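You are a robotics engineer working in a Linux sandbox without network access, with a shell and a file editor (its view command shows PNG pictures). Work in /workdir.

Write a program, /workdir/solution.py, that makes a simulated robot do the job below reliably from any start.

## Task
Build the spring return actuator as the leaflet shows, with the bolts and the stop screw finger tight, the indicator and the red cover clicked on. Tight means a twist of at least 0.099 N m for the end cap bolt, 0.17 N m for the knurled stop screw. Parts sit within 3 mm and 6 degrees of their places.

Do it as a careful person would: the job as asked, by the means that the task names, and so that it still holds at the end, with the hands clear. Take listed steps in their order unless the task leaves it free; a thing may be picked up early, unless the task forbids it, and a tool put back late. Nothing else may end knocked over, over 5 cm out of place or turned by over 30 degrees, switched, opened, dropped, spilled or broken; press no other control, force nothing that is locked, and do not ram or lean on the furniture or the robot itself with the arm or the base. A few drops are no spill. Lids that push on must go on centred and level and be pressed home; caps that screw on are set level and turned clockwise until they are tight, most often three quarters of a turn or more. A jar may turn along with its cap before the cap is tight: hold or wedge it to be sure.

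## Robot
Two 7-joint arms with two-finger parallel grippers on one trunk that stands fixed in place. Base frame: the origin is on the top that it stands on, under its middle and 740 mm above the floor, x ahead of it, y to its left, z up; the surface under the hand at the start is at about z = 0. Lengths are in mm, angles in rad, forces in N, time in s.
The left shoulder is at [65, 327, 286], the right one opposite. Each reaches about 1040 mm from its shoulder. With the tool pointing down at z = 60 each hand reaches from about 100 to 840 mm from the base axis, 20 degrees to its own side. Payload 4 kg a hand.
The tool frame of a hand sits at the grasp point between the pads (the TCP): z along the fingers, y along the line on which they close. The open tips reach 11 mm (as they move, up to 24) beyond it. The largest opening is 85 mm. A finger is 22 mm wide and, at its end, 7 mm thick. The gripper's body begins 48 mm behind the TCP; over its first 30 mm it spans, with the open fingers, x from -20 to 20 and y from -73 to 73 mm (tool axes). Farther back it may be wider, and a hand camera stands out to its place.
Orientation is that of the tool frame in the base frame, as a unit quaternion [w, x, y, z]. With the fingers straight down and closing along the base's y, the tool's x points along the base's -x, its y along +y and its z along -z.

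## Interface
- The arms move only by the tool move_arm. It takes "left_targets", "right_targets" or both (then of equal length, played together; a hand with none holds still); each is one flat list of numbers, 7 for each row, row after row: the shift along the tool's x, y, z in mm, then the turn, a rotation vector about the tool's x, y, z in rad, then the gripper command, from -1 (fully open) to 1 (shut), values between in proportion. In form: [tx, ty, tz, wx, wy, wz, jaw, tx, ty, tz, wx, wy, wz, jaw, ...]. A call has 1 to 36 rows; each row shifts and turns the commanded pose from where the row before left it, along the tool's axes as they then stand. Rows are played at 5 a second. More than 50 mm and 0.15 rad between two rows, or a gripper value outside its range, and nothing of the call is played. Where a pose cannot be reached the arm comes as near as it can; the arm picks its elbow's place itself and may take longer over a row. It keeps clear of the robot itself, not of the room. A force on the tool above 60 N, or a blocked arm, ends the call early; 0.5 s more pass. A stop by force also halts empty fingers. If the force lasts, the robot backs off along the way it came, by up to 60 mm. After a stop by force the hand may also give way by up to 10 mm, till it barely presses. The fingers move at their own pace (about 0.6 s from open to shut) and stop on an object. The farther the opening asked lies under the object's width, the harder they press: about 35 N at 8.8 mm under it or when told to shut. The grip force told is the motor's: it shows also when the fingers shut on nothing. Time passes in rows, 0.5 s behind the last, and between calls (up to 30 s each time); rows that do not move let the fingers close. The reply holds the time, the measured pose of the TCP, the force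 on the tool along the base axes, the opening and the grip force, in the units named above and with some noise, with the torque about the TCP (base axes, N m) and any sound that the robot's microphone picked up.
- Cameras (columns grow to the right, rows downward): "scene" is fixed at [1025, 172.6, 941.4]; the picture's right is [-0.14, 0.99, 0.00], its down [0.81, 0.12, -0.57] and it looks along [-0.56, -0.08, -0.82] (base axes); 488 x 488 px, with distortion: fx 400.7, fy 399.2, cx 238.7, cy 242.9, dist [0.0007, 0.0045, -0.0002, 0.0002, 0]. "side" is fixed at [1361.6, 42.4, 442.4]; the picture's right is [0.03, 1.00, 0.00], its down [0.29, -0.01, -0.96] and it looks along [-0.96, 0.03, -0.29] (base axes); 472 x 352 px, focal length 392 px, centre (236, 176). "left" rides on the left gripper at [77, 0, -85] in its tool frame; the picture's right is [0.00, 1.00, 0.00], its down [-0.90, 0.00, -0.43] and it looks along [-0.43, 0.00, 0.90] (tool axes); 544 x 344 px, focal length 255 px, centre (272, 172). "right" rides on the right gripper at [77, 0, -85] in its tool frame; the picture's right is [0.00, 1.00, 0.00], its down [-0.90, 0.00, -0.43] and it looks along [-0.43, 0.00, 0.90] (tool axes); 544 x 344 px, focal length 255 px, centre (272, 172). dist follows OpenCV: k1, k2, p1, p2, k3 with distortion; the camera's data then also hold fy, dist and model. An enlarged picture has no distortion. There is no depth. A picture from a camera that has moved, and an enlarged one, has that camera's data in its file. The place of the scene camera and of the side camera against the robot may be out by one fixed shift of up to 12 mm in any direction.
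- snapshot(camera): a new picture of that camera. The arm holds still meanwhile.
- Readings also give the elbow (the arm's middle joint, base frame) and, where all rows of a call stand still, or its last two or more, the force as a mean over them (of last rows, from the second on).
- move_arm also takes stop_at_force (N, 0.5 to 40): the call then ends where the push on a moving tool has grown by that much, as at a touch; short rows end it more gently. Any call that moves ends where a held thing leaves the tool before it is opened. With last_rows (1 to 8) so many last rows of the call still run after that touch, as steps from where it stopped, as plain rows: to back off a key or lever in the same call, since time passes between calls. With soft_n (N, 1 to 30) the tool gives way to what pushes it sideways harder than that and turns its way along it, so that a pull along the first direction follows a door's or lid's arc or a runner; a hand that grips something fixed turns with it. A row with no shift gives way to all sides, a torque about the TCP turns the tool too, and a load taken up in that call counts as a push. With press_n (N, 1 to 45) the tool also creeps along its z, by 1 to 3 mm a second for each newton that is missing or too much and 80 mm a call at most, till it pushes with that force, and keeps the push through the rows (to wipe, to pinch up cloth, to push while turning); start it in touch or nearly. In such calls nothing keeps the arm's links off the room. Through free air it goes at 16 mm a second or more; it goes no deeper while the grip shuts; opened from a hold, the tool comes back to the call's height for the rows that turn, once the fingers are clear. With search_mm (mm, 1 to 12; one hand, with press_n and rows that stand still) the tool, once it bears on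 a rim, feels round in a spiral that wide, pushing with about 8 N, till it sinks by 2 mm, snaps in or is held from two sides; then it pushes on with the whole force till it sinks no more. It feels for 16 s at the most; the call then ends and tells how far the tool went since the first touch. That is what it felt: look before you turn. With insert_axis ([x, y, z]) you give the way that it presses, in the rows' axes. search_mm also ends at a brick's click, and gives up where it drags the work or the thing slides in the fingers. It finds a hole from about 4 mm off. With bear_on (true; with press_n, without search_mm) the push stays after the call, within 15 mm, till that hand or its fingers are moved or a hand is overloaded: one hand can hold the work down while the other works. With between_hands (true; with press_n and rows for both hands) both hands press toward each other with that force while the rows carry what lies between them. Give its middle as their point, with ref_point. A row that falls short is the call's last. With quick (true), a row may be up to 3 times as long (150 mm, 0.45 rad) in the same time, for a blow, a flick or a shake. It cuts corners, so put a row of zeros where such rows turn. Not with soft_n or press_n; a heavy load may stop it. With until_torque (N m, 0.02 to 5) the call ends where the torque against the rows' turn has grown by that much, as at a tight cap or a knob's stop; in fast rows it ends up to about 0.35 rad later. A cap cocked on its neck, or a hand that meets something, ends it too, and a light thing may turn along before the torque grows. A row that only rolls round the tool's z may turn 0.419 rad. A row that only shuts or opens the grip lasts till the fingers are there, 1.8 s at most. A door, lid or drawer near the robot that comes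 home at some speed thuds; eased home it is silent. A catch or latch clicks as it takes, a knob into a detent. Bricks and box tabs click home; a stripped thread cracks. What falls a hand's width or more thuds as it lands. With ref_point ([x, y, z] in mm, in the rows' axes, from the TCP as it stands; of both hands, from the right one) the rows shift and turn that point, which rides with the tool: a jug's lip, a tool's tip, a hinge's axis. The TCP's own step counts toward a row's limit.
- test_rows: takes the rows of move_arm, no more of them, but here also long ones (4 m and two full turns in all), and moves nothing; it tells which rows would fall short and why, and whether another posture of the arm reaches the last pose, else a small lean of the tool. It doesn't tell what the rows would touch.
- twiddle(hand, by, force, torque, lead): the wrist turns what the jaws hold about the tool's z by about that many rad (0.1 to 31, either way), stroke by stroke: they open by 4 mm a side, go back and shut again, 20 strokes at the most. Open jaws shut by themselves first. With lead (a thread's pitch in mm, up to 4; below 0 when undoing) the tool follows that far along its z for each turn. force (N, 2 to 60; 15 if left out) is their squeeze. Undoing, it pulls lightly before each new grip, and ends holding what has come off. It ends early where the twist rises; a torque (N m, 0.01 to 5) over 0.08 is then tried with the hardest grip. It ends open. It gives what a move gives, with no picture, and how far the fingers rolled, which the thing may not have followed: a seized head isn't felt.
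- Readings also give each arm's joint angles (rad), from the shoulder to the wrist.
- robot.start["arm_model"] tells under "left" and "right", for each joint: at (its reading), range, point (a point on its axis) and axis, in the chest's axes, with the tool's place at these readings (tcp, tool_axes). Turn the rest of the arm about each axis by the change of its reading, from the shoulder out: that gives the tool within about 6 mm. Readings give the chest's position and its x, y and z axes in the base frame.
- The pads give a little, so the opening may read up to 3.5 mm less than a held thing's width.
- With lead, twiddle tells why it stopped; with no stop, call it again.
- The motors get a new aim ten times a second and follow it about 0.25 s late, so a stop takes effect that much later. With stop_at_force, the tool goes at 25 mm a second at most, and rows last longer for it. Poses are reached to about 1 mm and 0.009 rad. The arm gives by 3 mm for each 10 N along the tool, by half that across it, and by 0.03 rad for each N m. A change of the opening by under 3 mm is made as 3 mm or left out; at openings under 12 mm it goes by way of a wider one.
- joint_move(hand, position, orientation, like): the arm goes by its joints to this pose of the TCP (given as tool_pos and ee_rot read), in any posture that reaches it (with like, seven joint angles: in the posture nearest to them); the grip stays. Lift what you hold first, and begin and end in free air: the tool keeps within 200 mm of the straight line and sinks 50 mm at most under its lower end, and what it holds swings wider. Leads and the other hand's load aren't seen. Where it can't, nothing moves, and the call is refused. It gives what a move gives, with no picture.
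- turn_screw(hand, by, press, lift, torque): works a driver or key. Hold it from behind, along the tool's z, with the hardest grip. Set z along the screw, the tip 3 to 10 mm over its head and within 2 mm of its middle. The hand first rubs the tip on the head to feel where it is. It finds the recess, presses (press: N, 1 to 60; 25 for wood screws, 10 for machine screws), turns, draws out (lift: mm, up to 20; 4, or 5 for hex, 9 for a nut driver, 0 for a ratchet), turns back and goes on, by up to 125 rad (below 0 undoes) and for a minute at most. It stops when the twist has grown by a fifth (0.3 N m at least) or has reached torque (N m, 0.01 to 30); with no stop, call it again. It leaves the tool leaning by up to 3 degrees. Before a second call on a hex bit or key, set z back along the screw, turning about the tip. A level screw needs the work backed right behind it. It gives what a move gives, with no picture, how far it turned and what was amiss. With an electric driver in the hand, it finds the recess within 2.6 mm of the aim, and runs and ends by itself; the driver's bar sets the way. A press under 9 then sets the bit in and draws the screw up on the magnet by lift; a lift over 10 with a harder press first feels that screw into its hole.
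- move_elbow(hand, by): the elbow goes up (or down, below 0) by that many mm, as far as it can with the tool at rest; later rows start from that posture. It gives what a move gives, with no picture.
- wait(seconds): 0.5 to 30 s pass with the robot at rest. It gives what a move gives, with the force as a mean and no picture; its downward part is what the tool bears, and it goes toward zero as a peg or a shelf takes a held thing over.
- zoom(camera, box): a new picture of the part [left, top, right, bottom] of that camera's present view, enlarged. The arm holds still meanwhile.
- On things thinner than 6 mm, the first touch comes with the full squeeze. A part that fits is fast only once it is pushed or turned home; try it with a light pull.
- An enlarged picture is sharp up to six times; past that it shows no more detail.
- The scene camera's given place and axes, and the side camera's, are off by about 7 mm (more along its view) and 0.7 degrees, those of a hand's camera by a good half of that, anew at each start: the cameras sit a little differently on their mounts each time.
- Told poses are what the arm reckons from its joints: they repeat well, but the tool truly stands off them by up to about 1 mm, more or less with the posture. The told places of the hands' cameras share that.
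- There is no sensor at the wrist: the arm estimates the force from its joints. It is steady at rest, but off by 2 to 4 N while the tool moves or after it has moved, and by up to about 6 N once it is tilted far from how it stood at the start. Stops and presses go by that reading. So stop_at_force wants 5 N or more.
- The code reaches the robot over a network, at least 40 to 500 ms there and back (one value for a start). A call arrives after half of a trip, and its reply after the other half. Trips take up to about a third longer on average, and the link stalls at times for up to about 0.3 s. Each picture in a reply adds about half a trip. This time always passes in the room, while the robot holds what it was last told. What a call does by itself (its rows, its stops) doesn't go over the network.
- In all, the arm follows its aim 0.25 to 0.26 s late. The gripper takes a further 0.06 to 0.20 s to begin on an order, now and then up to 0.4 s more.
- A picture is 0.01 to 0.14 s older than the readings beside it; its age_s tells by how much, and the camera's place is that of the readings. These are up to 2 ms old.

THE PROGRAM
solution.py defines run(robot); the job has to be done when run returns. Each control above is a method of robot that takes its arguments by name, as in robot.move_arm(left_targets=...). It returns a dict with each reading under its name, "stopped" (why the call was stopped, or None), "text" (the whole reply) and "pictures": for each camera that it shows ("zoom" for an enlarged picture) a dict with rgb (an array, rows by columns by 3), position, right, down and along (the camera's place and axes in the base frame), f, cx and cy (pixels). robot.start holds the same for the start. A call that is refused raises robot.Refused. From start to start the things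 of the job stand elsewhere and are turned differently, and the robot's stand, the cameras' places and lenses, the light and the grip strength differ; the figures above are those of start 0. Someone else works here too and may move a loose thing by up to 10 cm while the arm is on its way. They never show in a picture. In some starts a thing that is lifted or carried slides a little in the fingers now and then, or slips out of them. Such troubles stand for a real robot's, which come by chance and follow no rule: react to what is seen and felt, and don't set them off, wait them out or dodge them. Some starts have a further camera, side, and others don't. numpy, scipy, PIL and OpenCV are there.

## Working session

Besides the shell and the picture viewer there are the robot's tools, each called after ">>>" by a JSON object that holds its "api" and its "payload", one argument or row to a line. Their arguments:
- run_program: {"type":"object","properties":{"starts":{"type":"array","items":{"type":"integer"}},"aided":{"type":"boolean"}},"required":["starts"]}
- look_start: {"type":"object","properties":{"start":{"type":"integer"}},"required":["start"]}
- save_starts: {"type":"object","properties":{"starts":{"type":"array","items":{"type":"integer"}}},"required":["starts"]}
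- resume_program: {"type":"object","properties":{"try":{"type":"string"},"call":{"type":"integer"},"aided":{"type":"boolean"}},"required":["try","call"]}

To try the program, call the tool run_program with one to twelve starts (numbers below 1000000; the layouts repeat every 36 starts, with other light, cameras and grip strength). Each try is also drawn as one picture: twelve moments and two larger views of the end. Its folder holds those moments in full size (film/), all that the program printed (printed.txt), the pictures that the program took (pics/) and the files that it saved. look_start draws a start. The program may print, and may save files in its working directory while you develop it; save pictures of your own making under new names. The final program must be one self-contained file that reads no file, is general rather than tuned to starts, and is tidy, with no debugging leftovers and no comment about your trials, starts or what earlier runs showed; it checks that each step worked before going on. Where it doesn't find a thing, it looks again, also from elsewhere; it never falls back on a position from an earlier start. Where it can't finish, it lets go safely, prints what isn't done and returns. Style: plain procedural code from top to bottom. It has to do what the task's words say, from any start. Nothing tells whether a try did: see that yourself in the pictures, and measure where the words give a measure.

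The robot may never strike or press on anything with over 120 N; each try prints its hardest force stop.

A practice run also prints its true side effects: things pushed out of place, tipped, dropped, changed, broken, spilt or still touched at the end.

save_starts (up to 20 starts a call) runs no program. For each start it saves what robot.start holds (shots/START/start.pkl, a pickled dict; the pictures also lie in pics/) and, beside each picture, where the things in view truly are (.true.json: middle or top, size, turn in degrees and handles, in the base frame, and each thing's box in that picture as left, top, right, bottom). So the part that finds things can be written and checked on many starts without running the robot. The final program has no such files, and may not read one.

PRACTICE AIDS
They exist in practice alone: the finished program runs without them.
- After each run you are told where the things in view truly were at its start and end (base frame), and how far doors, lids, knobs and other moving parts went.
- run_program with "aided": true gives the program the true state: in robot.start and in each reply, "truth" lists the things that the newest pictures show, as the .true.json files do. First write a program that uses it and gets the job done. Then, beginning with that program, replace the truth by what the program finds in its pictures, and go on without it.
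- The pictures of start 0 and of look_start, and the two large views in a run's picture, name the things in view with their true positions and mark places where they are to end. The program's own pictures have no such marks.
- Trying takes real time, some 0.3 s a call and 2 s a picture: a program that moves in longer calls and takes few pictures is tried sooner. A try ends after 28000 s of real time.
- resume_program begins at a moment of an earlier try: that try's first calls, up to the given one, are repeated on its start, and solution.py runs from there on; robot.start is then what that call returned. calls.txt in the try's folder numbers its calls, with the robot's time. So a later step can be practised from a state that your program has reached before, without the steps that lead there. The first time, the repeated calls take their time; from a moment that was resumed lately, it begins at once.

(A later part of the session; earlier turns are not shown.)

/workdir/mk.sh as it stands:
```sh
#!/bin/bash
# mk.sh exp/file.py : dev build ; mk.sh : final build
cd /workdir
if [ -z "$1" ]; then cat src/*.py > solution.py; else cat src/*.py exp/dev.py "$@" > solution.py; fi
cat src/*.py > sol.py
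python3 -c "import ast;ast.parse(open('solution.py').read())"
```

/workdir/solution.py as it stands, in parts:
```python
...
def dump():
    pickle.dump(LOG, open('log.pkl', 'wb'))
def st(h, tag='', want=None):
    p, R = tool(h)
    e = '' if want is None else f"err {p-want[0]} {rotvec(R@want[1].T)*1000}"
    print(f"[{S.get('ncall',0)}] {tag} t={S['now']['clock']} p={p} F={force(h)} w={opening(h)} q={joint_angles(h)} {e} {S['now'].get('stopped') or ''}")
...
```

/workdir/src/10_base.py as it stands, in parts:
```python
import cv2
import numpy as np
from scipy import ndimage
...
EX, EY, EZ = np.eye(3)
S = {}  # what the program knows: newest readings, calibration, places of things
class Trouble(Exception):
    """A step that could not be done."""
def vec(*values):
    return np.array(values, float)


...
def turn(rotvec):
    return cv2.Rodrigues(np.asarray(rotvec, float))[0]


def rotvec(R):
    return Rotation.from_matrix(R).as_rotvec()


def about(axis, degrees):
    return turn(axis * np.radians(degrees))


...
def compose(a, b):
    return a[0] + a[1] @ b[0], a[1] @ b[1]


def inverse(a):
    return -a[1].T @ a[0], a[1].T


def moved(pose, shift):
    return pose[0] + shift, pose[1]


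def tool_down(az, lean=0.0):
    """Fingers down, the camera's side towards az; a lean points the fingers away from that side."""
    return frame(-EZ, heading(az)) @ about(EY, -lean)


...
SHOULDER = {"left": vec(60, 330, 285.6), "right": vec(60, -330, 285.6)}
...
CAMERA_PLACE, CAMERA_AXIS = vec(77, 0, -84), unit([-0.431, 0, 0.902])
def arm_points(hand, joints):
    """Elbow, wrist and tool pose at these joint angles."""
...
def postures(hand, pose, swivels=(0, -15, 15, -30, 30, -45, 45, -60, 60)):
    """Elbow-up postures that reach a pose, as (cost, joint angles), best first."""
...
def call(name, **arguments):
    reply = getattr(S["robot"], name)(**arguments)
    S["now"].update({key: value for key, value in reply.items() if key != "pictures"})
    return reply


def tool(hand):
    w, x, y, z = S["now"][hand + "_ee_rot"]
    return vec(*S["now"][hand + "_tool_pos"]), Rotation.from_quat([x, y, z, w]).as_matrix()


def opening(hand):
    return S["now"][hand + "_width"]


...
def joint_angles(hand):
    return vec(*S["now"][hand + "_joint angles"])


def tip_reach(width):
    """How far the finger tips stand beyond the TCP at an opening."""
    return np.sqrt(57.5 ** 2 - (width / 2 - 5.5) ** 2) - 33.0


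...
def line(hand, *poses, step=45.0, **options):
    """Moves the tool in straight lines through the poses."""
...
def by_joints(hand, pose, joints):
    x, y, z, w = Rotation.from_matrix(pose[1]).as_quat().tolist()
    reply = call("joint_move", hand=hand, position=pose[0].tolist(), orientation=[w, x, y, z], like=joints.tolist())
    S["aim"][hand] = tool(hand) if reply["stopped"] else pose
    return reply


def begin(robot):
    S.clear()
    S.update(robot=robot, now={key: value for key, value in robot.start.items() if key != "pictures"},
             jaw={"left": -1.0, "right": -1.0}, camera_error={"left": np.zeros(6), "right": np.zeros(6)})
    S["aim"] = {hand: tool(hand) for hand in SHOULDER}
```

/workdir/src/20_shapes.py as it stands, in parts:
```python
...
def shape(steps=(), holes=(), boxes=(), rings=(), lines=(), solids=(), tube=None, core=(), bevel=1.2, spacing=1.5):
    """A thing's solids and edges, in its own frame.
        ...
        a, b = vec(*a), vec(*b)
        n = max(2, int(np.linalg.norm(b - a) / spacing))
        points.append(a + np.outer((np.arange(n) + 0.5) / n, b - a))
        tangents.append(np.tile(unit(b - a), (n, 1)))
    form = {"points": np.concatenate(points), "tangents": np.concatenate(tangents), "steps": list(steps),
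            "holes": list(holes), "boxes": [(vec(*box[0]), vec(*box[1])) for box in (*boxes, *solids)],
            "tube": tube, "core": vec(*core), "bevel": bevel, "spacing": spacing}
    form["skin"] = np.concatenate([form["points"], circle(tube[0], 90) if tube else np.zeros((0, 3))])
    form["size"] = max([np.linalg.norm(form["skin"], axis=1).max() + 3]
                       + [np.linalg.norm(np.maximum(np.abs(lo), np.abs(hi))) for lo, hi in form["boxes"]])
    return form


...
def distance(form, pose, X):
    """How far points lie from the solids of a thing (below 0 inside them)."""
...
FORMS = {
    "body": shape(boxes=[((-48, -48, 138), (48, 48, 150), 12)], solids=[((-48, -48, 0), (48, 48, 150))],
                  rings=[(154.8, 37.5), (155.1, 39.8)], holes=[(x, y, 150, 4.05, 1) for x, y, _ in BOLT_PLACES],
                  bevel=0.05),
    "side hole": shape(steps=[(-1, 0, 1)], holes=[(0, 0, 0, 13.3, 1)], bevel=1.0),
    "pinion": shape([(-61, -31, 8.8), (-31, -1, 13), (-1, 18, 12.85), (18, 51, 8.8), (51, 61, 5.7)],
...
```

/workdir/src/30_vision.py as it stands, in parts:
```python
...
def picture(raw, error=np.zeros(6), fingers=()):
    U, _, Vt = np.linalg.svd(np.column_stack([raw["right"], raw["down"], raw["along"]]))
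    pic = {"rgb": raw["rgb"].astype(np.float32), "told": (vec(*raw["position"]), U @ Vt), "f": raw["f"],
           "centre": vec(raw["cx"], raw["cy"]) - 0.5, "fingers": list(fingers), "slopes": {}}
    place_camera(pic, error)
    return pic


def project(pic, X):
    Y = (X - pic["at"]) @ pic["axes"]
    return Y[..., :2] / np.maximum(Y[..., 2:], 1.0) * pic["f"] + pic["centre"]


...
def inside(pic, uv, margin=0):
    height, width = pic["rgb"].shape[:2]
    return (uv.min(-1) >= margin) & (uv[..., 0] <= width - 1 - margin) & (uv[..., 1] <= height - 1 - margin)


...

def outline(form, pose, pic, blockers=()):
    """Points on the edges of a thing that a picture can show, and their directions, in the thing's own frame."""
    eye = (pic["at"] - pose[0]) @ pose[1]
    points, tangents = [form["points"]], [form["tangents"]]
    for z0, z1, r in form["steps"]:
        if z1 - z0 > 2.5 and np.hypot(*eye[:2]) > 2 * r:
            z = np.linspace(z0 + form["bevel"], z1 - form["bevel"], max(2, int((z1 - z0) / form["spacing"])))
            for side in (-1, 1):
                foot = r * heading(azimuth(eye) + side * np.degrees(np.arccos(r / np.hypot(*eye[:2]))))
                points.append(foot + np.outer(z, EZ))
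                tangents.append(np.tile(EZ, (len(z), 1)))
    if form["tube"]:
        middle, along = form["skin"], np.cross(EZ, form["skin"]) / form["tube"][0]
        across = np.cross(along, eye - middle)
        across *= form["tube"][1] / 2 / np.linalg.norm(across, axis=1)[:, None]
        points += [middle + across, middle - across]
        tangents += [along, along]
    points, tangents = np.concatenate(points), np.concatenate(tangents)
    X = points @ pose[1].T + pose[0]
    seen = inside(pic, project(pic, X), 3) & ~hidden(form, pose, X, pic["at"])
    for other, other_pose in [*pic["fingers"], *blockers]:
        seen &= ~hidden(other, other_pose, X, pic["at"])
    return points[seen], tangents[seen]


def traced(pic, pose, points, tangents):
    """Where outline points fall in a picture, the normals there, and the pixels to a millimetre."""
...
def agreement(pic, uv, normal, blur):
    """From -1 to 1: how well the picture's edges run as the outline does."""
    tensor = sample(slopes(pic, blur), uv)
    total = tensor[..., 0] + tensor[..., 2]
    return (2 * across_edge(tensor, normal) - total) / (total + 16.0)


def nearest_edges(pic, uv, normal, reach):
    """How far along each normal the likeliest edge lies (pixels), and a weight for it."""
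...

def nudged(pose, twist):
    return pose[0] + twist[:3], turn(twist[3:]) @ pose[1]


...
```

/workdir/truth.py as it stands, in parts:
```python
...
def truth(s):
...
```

View /workdir/v/a.png

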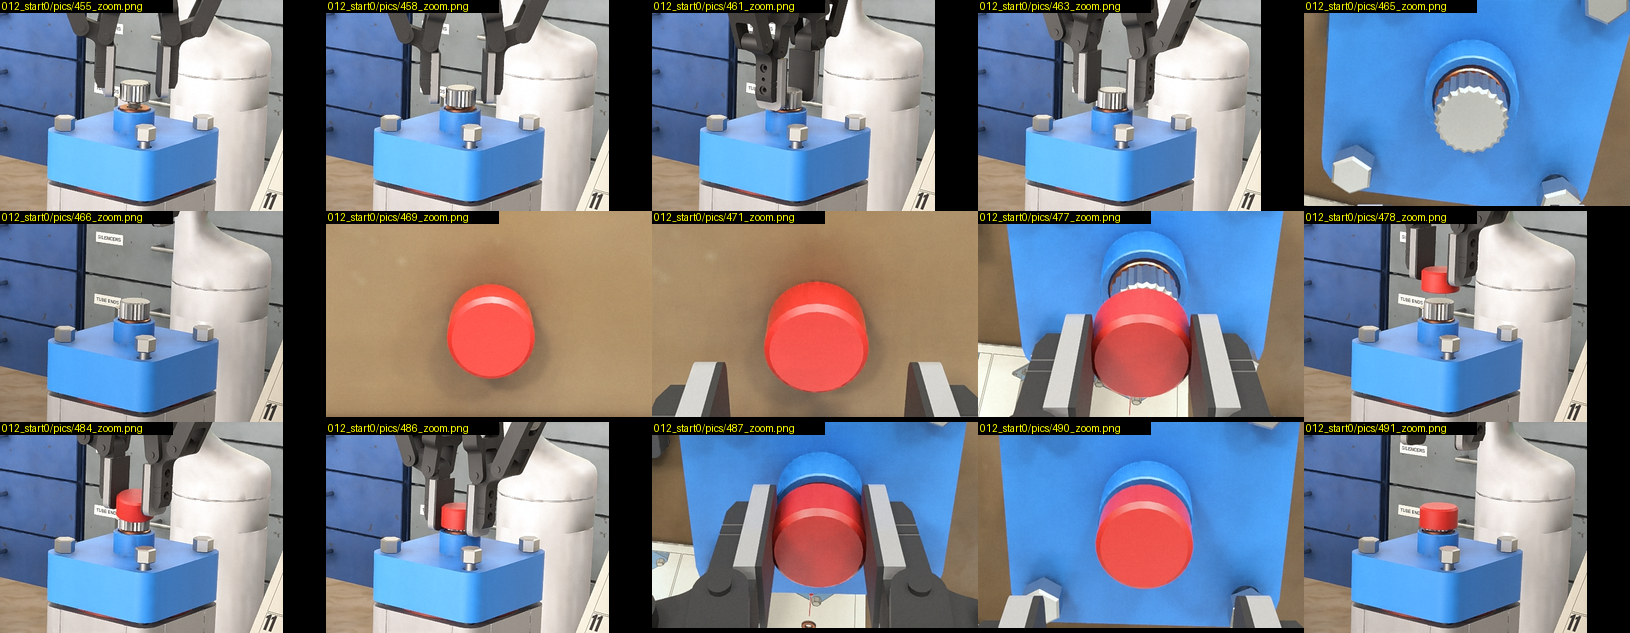

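```bash
cd /workdir
python3 - <<'E'
s=open('src/30_vision.py').read()
a=s.index('def outline(')
head=s[:a]
rest=s[a:s.index('def nudged(')]
tail='''def nudged(pose, twist, centre):
    R = turn(twist[3:])
    return centre + R @ (pose[0] - centre) + twist[:3], R @ pose[1]


def fit_together(members, pics, free, reach=2.0, blockers=()):
    """Draws a rigid group of (form, pose) onto the edges in the pictures.

    Gives the first one's pose, and the share of the outline in sight that lies on an edge.
    """
    x, share, centre = np.zeros(len(free)), 0.0, members[0][1][0]
    for rounds, span in enumerate(np.geomspace(max(reach, 0.4), 0.3, 7)):
        if rounds in (0, 3):
            now = [(form, nudged(pose, x @ free, centre)) for form, pose in members]
            outlines = [[outline(form, pose, pic, [*blockers, *now[:k], *now[k + 1:]])
                         for k, (form, pose) in enumerate(now)] for pic in pics]
        A, b, weights, fits = [], [], [], []
        for pic, seen in zip(pics, outlines):
            X = np.concatenate([points @ pose[1].T + pose[0] - centre for (points, _), (_, pose) in zip(seen, members)])
            along = np.concatenate([tangents @ pose[1].T for (_, tangents), (_, pose) in zip(seen, members)])
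            if len(X) < 8:
                continue
            group, tried = (nudged((centre, np.eye(3)), x @ free, centre),
                            [nudged((centre, np.eye(3)), x @ free + way * 1e-3, centre) for way in free])
            uv, normal, scale = traced(pic, group, X, along)
            pixels = max(span * np.median(scale), 1.5)
            offset, weight = nearest_edges(pic, uv, normal, pixels)
            A.append(np.column_stack([((project(pic, X @ R.T + p) - uv) * normal).sum(1) * 1e3
                                      for p, R in tried]) / pixels)
            b.append(offset / pixels)
            weights.append(weight)
            fits.append(np.clip(2 * weight, 0, 1) * (np.abs(offset) < 0.75 * pixels))
        if not A:
            return members[0][1], 0.0
        A, b, weights = np.concatenate(A), np.concatenate(b), np.concatenate(weights)
        share, step = float(np.concatenate(fits).mean()), np.zeros(len(free))
        for _ in range(5):
            w = weights / (1 + ((b - A @ step) / 0.4) ** 2) ** 2
            step = np.linalg.solve((A.T * w) @ A + np.eye(len(free)), (A.T * w) @ b - x)
        x += step
    return nudged(members[0][1], x @ free, centre), share


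def fit(form, pose, pics, free, reach=2.0, blockers=()):
    return fit_together([(form, pose)], pics, free, reach, blockers)


def scan(form, poses, pic, ways, reach, blockers=(), step=None, points_used=200):
    """Tries each pose at a grid of shifts along two ways; gives (score, pose) for each, best first."""
    step = step or max(0.7, reach / 10)
    side = np.arange(-np.ceil(reach / step), np.ceil(reach / step) + 1) * step
    shifts = (side[:, None, None] * ways[0] + side[None, :, None] * ways[1]).reshape(-1, 3)
    found = []
    for pose in poses:
        points, tangents = outline(form, pose, pic, blockers)
        if len(points) < 8:
            continue
        keep = np.unique(np.linspace(0, len(points) - 1, points_used).astype(int))
        _, normal, scale = traced(pic, pose, points[keep], tangents[keep])
        uv = project(pic, points[keep] @ pose[1].T + pose[0] + shifts[:, None])
        score = (agreement(pic, uv, normal, np.clip(0.45 * step * np.median(scale), 1, 5)) * inside(pic, uv)).mean(1)
        found.append((score.max(), moved(pose, shifts[score.argmax()])))
    return sorted(found, key=lambda entry: -entry[0])


def shoot(hand, box):
    """An enlarged picture of a part of a hand camera's view."""
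    raw = call("zoom", camera=hand, box=[float(edge) for edge in box])["pictures"]["zoom"]
    pic = picture(raw, S["camera_error"][hand], [(hand_form(round(opening(hand))), tool(hand))])
    pic["hand"] = hand
    return pic


def look(hand, point, radius):
    """A picture of what lies within a radius of a point, as large as it can be had."""
    view, pose = S["view"][hand], compose(tool(hand), S["view"][hand]["mount"])
    pose = compose(pose, (S["camera_error"][hand][:3], turn(S["camera_error"][hand][3:])))
    x, y, depth = (point - pose[0]) @ pose[1]
    size, scale = view["size"], view["f"] / max(depth, 40)
    half = size / 2 * np.clip(2 * radius * scale / size[1], 1 / 5, 1)
    centre = np.clip(size / 2 + vec(x, y) * scale, half, size - half)
    return shoot(hand, [*(centre - half), *(centre + half)])
'''
open('src/30_vision.py','w').write(head+rest+tail)
s=open('src/10_base.py').read()
s=s[:s.index('\n\ndef begin(robot):')]
s=s.replace('import cv2\n','import functools\n\nimport cv2\n',1)
open('src/10_base.py','w').write(s)
E
cat > src/40_motion.py <<'E'


# ---------------------------------------------------------------- getting about

FAR = 40.0  # gaps wider than this are not told apart
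POSTS = [(shape([(0, 110, 52), (110, 900, 22)]), (np.zeros(3), np.eye(3)))] + [
    (shape([(0, 340, 52)]), (place * (1, 1, 0), np.eye(3))) for place in SHOULDER.values()]
REST = {"left": (vec(400, 500, 400), tool_down(300)), "right": (vec(330, -520, 380), tool_down(330))}


@functools.lru_cache(None)
def hand_form(width):
    """Boxes round the fingers and their links at an opening, in the tool frame; the pads come first."""
    tip, inner, outer = tip_reach(width), width / 2, 63 + 0.11 * width
    knuckle = inner + 31
    rows = [(11, inner, inner + 6.5, tip - 6, tip), (11, inner, inner + 13, tip - 40, tip - 6),
            (15, inner, 0.75 * knuckle + 0.25 * outer, tip - 62, tip - 40),
            (20, 0, 0.35 * knuckle + 0.65 * outer, tip - 80, tip - 62), (20, 0, outer, -105, tip - 80)]
    return shape(solids=[((-x, min(side * y0, side * y1), z0), (x, max(side * y0, side * y1), z1))
                         for x, y0, y1, z0, z1 in rows for side in (-1, 1)])


@functools.lru_cache(None)
def hand_balls(width):
    """Middles and radii of balls that cover the hand, its camera and the wrist."""
    fittings = [(vec(64, -14, -124), vec(100, 14, -86)), (vec(-53, -18, -124), vec(-30, 18, -86)),
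                (vec(30, -48, -168), vec(78, 48, -140))]
    balls = [(0, 0, -z, 42) for z in range(135, 320, 30)]
    for k, (lo, hi) in enumerate(hand_form(width)["boxes"] + fittings):
        spacing, radius = ((5.5, 0), (7.5, 0), (16, 3))[min(k // 2, 2)]
        grid = np.stack(np.meshgrid(*[np.linspace(a, b, int(np.ceil((b - a) / spacing)) + 1)
                                      for a, b in zip(lo, hi)]), -1).reshape(-1, 3)
        balls += [(*p, radius) for p in grid[((grid == lo) | (grid == hi)).any(1)]]
    return np.array(balls, float)


def form_of(thing):
    return thing.get("form") or FORMS[thing["kind"]]


def others(*left_out):
    """The shapes and poses of all known things but these."""
    return [(form_of(thing), thing["pose"]) for thing in S["things"] if all(thing is not out for out in left_out)]


def gaps(X, radii, obstacles):
    """For each set of balls, its gap to the bench and to each obstacle."""
    found = [np.minimum((X[..., 2] - S["bench"] - radii).min(-1), FAR)]
    for form, pose in obstacles + POSTS:
        near = ((X - pose[0]) ** 2).sum(-1) < (form["size"] + radii + FAR) ** 2
        gap = np.full(X.shape[:-1], FAR)
        if near.any():
            gap[near] = distance(form, pose, X[near]) - np.broadcast_to(radii, near.shape)[near]
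        found.append(gap.min(-1))
    return np.stack(found, -1)


def hand_gaps(poses, width, obstacles, load=None):
    """The gaps of the hand at each pose, with the thing that it holds (form, pose in the tool frame)."""
    balls = hand_balls(round(width))
    if load:
        skin = load[0]["skin"][::max(1, len(load[0]["skin"]) // 80)] @ load[1][1].T + load[1][0]
        balls = np.concatenate([balls, np.column_stack([skin, np.full(len(skin), 2.0)])])
    return gaps(np.array([balls[:, :3] @ R.T + p for p, R in poses]), balls[:, 3], obstacles)


def forearm_gap(hand, postures_tried):
    X = np.array([np.linspace(*arm_points(hand, joints)[:2], 9) for joints in postures_tried])
    return gaps(X, np.full(9, 50.0), others()).min()


def held_load(hand):
    held = S["held"][hand]
    return held and (FORMS[held["kind"]], held["in_hand"])


def between(start, end, share):
    return start[0] + (end[0] - start[0]) * share, start[1] @ turn(rotvec(start[1].T @ end[1]) * share)


def nearest_posture(hand, pose, joints):
    found = postures(hand, pose)
    return min(found, key=lambda entry: entry[0] + 3 * np.sum((entry[1] - joints) ** 2))[1] if found else None


def joint_route(hand, start, end):
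    """The postures to pass on a move by the joints, or None where it would come too near anything."""
    way = np.linspace(start, end, 25)
    poses = [arm_points(hand, joints)[2] for joints in way]
    wanted = np.minimum(8 + 4 * np.minimum(np.arange(25), np.arange(25)[::-1]), 24)
    if (hand_gaps(poses, opening(hand), others(), held_load(hand)).min(1) < wanted).any():
        return None
    if forearm_gap(hand, way[::2]) < 5:
        return None
    places = np.array([pose[0] for pose in poses])
    for stride in (24, 12, 8, 6):
        legs = [places[k:k + stride + 1] for k in range(0, 24, stride)]
        if all(np.linalg.norm(leg - np.linspace(leg[0], leg[-1], len(leg)), axis=1).max() < 140
               and leg[:, 2].min() > min(leg[0, 2], leg[-1, 2]) - 30 for leg in legs):
            return list(way[stride::stride])
    return None


def checked(reply):
    """Raises where a move through free air was cut short."""
    if reply["stopped"]:
        raise Trouble(f"a move was cut short ({reply['stopped']})")
    return reply


def travel(hand, goal, joints=None):
    """Takes the tool to a pose in free air, as low over the bench as is safe."""
    other = "right" if hand == "left" else "left"
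    if goal is not REST[hand] and np.linalg.norm(S["aim"][other][0] - REST[other][0]) > 30:
        travel(other, REST[other])
    start, now = S["aim"][hand], joint_angles(hand)
    found = postures(hand, goal)
    if not found:
        raise Trouble("a pose is out of reach")
    joints = found[0][1] if joints is None else nearest_posture(hand, goal, joints)
    straight = [between(start, goal, k / 10) for k in range(1, 11)]
    if np.abs(joints - now).max() < 0.7:
        if hand_gaps(straight, opening(hand), others(), held_load(hand))[:-2].min() > 12:
            return checked(line(hand, goal))
    rises = (0, 30, 60, 100, 150, 210, 280, 350)
    for first, last in sorted(((a, b) for a in rises for b in rises), key=lambda pair: 1.2 * pair[0] + pair[1]):
        up, down = moved(start, EZ * first), moved(goal, EZ * last)
        ends = nearest_posture(hand, up, now) if first else now, nearest_posture(hand, down, joints)
        if ends[0] is None or ends[1] is None or np.abs(ends[1] - joints).max() > 1.5:
            continue
        route = joint_route(hand, *ends)
        if route is None:
            continue
        if first:
            checked(line(hand, up))
            route = joint_route(hand, joint_angles(hand), ends[1]) or route
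        for passed in route[:-1]:
            checked(by_joints(hand, arm_points(hand, passed)[2], passed))
        reply = checked(by_joints(hand, down, route[-1]))
        return checked(line(hand, goal)) if last else reply
    raise Trouble("no clear way leads to a pose")


def view_pose(point, az, lean, away):
    """The tool pose from which the hand's camera looks at a point from so far away."""
    R = tool_down(az, lean)
    return point - R @ (CAMERA_PLACE + CAMERA_AXIS * away), R


def can_stand(hand, pose, width=85):
    found = postures(hand, pose)
    return (bool(found) and found[0][0] < 6 and hand_gaps([pose], width, others()).min() > 20
            and forearm_gap(hand, [found[0][1]]) > 10)


def begin(robot):
    S.clear()
    S.update(robot=robot, now={key: value for key, value in robot.start.items() if key != "pictures"},
             things=[], bench=0.0, jaw={}, aim={}, held={}, view={}, camera_error={}, calibrated=set())
    for hand in SHOULDER:
        pic = picture(robot.start["pictures"][hand])
        S["jaw"][hand], S["aim"][hand], S["held"][hand], S["camera_error"][hand] = -1.0, tool(hand), None, np.zeros(6)
        S["view"][hand] = {"mount": compose(inverse(tool(hand)), pic["told"]), "f": pic["f"],
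                           "size": vec(*pic["rgb"].shape[1::-1])}
E
cat > exp/e8.py <<'E'
def run(robot):
    begin(robot); t0=time.time(); h='left'
    p=[t for t in robot.start['truth'] if t['name']=='actuator pinion'][0]['centre']
    B=(vec(p[0],p[1],0)-about(EZ,45)@vec(160,-135,0),about(EZ,45))
    S['things']=[dict(kind='body',pose=B),dict(kind='x',form=shape(solids=[((-600,-300,0),(500,400,270))]),pose=B)]
    try:
        travel('right',REST['right'])
        for cam,az in (((700,200),315),((502,-5),315),((290,-215),315),((220,195),225)):
            R=tool_down(az); travel(h,(vec(*cam,420)-R@CAMERA_PLACE,R)); st(h,'station')
            shoot(h,(0,0,544,344))
            for x in (45,272):
                for y in (0,143): shoot(h,(x,y,x+227,y+143.5))
        S['things'][1]['form']=shape(solids=[((-100,140,0),(500,400,270))])
        for az,lean,d in ((225,0,190),(270,-20,300),(315,25,200),(0,-25,180),(45,0,190),(80,-15,260),(340,5,170)):
            P=view_pose(B[0]+EZ*150,az,lean,d)
            if can_stand(h,P): travel(h,P); look(h,B[0]+EZ*150,75); st(h,f'cal {az}',P)
            else: print('skip',az)
    finally:
        print(time.time()-t0); dump()
E
python3 - <<'E'
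s=open('/workdir/src/20_shapes.py').read()
s=s.replace('''    form["size"] = max([np.linalg.norm(form["skin"], axis=1).max() + 3]''','''    form["size"] = max([np.linalg.norm(form["skin"], axis=1).max(initial=0) + 3]''')
open('/workdir/src/20_shapes.py','w').write(s)
E
./mk.sh exp/e8.py
cat > fake.py <<'E'
"kinematic stand-in for the robot: no physics, blank pictures"
import pickle,numpy as np,sol
from scipy.spatial.transform import Rotation
class Fake:
    class Refused(Exception): pass
    def __init__(s,start,m):
        s.m=m; s.start=pickle.load(open(f'/workdir/shots/{start}/start.pkl','rb')); s.now={k:v for k,v in s.start.items() if k!='pictures'}; s.t=0
    def put(s,h,pose,q):
        x,y,z,w=Rotation.from_matrix(pose[1]).as_quat(); s.now.update({h+'_tool_pos':list(pose[0]),h+'_ee_rot':[w,x,y,z],h+'_joint angles':list(q)})
    def rep(s,**k): s.now['clock']=round(s.t,1); return {**s.now,'stopped':None,'text':'','pictures':{},**k}
    def joint_move(s,hand,position,orientation,like):
        w,x,y,z=orientation; s.t+=1+3*np.abs(np.array(like)-s.now[hand+'_joint angles']).max(); s.put(hand,(np.array(position),Rotation.from_quat([x,y,z,w]).as_matrix()),like); return s.rep()
    def move_arm(s,**a):
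        m=s.m; h='left' if 'left_targets' in a else 'right'; P=m.tool(h); rows=np.reshape(a[h+'_targets'],(-1,7))
        for r in rows: P=m.compose(P,(r[:3],m.turn(r[3:6])))
        q=m.nearest_posture(h,P,m.joint_angles(h)); assert q is not None,P
        s.put(h,P,q); s.now[h+'_width']=(1-rows[-1,6])*42.5; s.t+=0.6+0.2*len(rows); return s.rep()
    def zoom(s,camera,box): s.t+=.3; return s.rep(pictures={'zoom':s.start['pictures'][camera]})
E
python3 -c "
import solution as m,fake,truth
for k in (0,1,3):
    r=fake.Fake(k,m); r.start['truth']=truth.truth(k)[1]; m.run(r)
" | cut -c1-150 | head -16; rm -f log.pkl
```

```text
[3] station t=15.7 p=[645.55 254.45 336.  ] F=[0. 0. 0.] w=85.2 q=[ 0.13  0.73 -0.    0.7   0.    1.71  0.66]  
[9] station t=19.2 p=[447.55  49.45 336.  ] F=[0. 0. 0.] w=85.0 q=[ 0.63  0.4  -0.    1.25  0.    1.48  0.16]  
[15] station t=22.7 p=[ 235.55 -160.55  336.  ] F=[0. 0. 0.] w=85.0 q=[ 1.23  0.51 -0.    1.08  0.    1.55 -0.44]  
[21] station t=32.5 p=[274.45 249.45 336.  ] F=[0. 0. 0.] w=85.0 q=[ 0.36 -0.19 -0.    1.93  0.    1.4   2.  ]  
[28] cal 225 t=35.7 p=[360.93 197.85 237.43] F=[0. 0. 0.] w=85.0 q=[ 0.41  0.13 -0.    1.96  0.    1.05  1.94] err [-0.  0.  0.] [0. 0. 0.] 
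[30] cal 270 t=38.0 p=[364.4  215.99 343.33] F=[0. 0. 0.] w=85.0 q=[ 0.03 -0.   -0.    1.81 -0.36  1.34  1.63] err [-0.  0.  0.] [-0.  0.  0.] 
[32] cal 315 t=43.5 p=[399.14 166.58 233.52] F=[0. 0. 0.] w=85.0 q=[ 0.54  0.54 -0.    1.46  0.1   1.56  0.23] err [0. 0. 0.] [ 0.  0. -0.] 
[34] cal 0 t=48.9 p=[331.81 201.32 221.32] F=[0. 0. 0.] w=85.0 q=[ 0.74 -0.12 -0.    2.39  0.52  0.61 -1.13] err [0. 0. 0.] [0. 0. 0.] 
[36] cal 45 t=51.2 p=[367.88 204.8  237.43] F=[0. 0. 0.] w=85.0 q=[ 0.39  0.14  0.    1.95 -0.    1.05 -1.17] err [ 0. -0.  0.] [ 0. -0. -0.] 
[38] cal 80 t=55.2 p=[363.52 196.32 304.55] F=[0. 0. 0.] w=85.0 q=[ 0.63  0.14 -0.    1.74  0.24  1.38 -2.09] err [0. 0. 0.] [ 0. -0.  0.] 
[40] cal 340 t=62.7 p=[366.62 200.52 219.45] F=[0. 0. 0.] w=85.0 q=[ 0.4   0.23  0.    1.91 -0.    1.09 -0.04] err [0. 0. 0.] [0. 0. 0.] 
0.13120603561401367
[3] station t=16.0 p=[645.55 254.45 336.  ] F=[0. 0. 0.] w=85.3 q=[ 0.13  0.73 -0.    0.7   0.    1.71  0.66]  
[9] station t=19.5 p=[447.55  49.45 336.  ] F=[0. 0. 0.] w=85.0 q=[ 0.63  0.4  -0.    1.25  0.    1.48  0.16]  
[15] station t=23.0 p=[ 235.55 -160.55  336.  ] F=[0. 0. 0.] w=85.0 q=[ 1.23  0.51 -0.    1.08  0.    1.55 -0.44]  
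[21] station t=32.8 p=[274.45 249.45 336.  ] F=[0. 0. 0.] w=85.0 q=[ 0.36 -0.19 -0.    1.93  0.    1.4   2.  ]  
```

```bash
cd /workdir && ls && wc -l src/* exp/* && cat mk.sh
```

```text
ana.py
cal0.npy
cal0.py
exp
fake.py
lib0.py
mk.sh
mont.py
pics
runs
shots
sol.py
solution.py
src
start0
t1.py
t2.py
t3.py
tab.py
truth.py
v
  203 src/10_base.py
  129 src/20_shapes.py
  202 src/30_vision.py
  164 src/40_motion.py
   41 exp/common.py
   37 exp/dev.py
   22 exp/e1.py
   17 exp/e2.py
   32 exp/e3.py
   19 exp/e4.py
   34 exp/e5.py
   36 exp/e6.py
   27 exp/e7.py
   19 exp/e8.py
  982 total
#!/bin/bash
# mk.sh exp/file.py : dev build ; mk.sh : final build
cd /workdir
if [ -z "$1" ]; then cat src/*.py > solution.py; else cat src/*.py exp/dev.py "$@" > solution.py; fi
cat src/*.py > sol.py
python3 -c "import ast;ast.parse(open('solution.py').read())"
```

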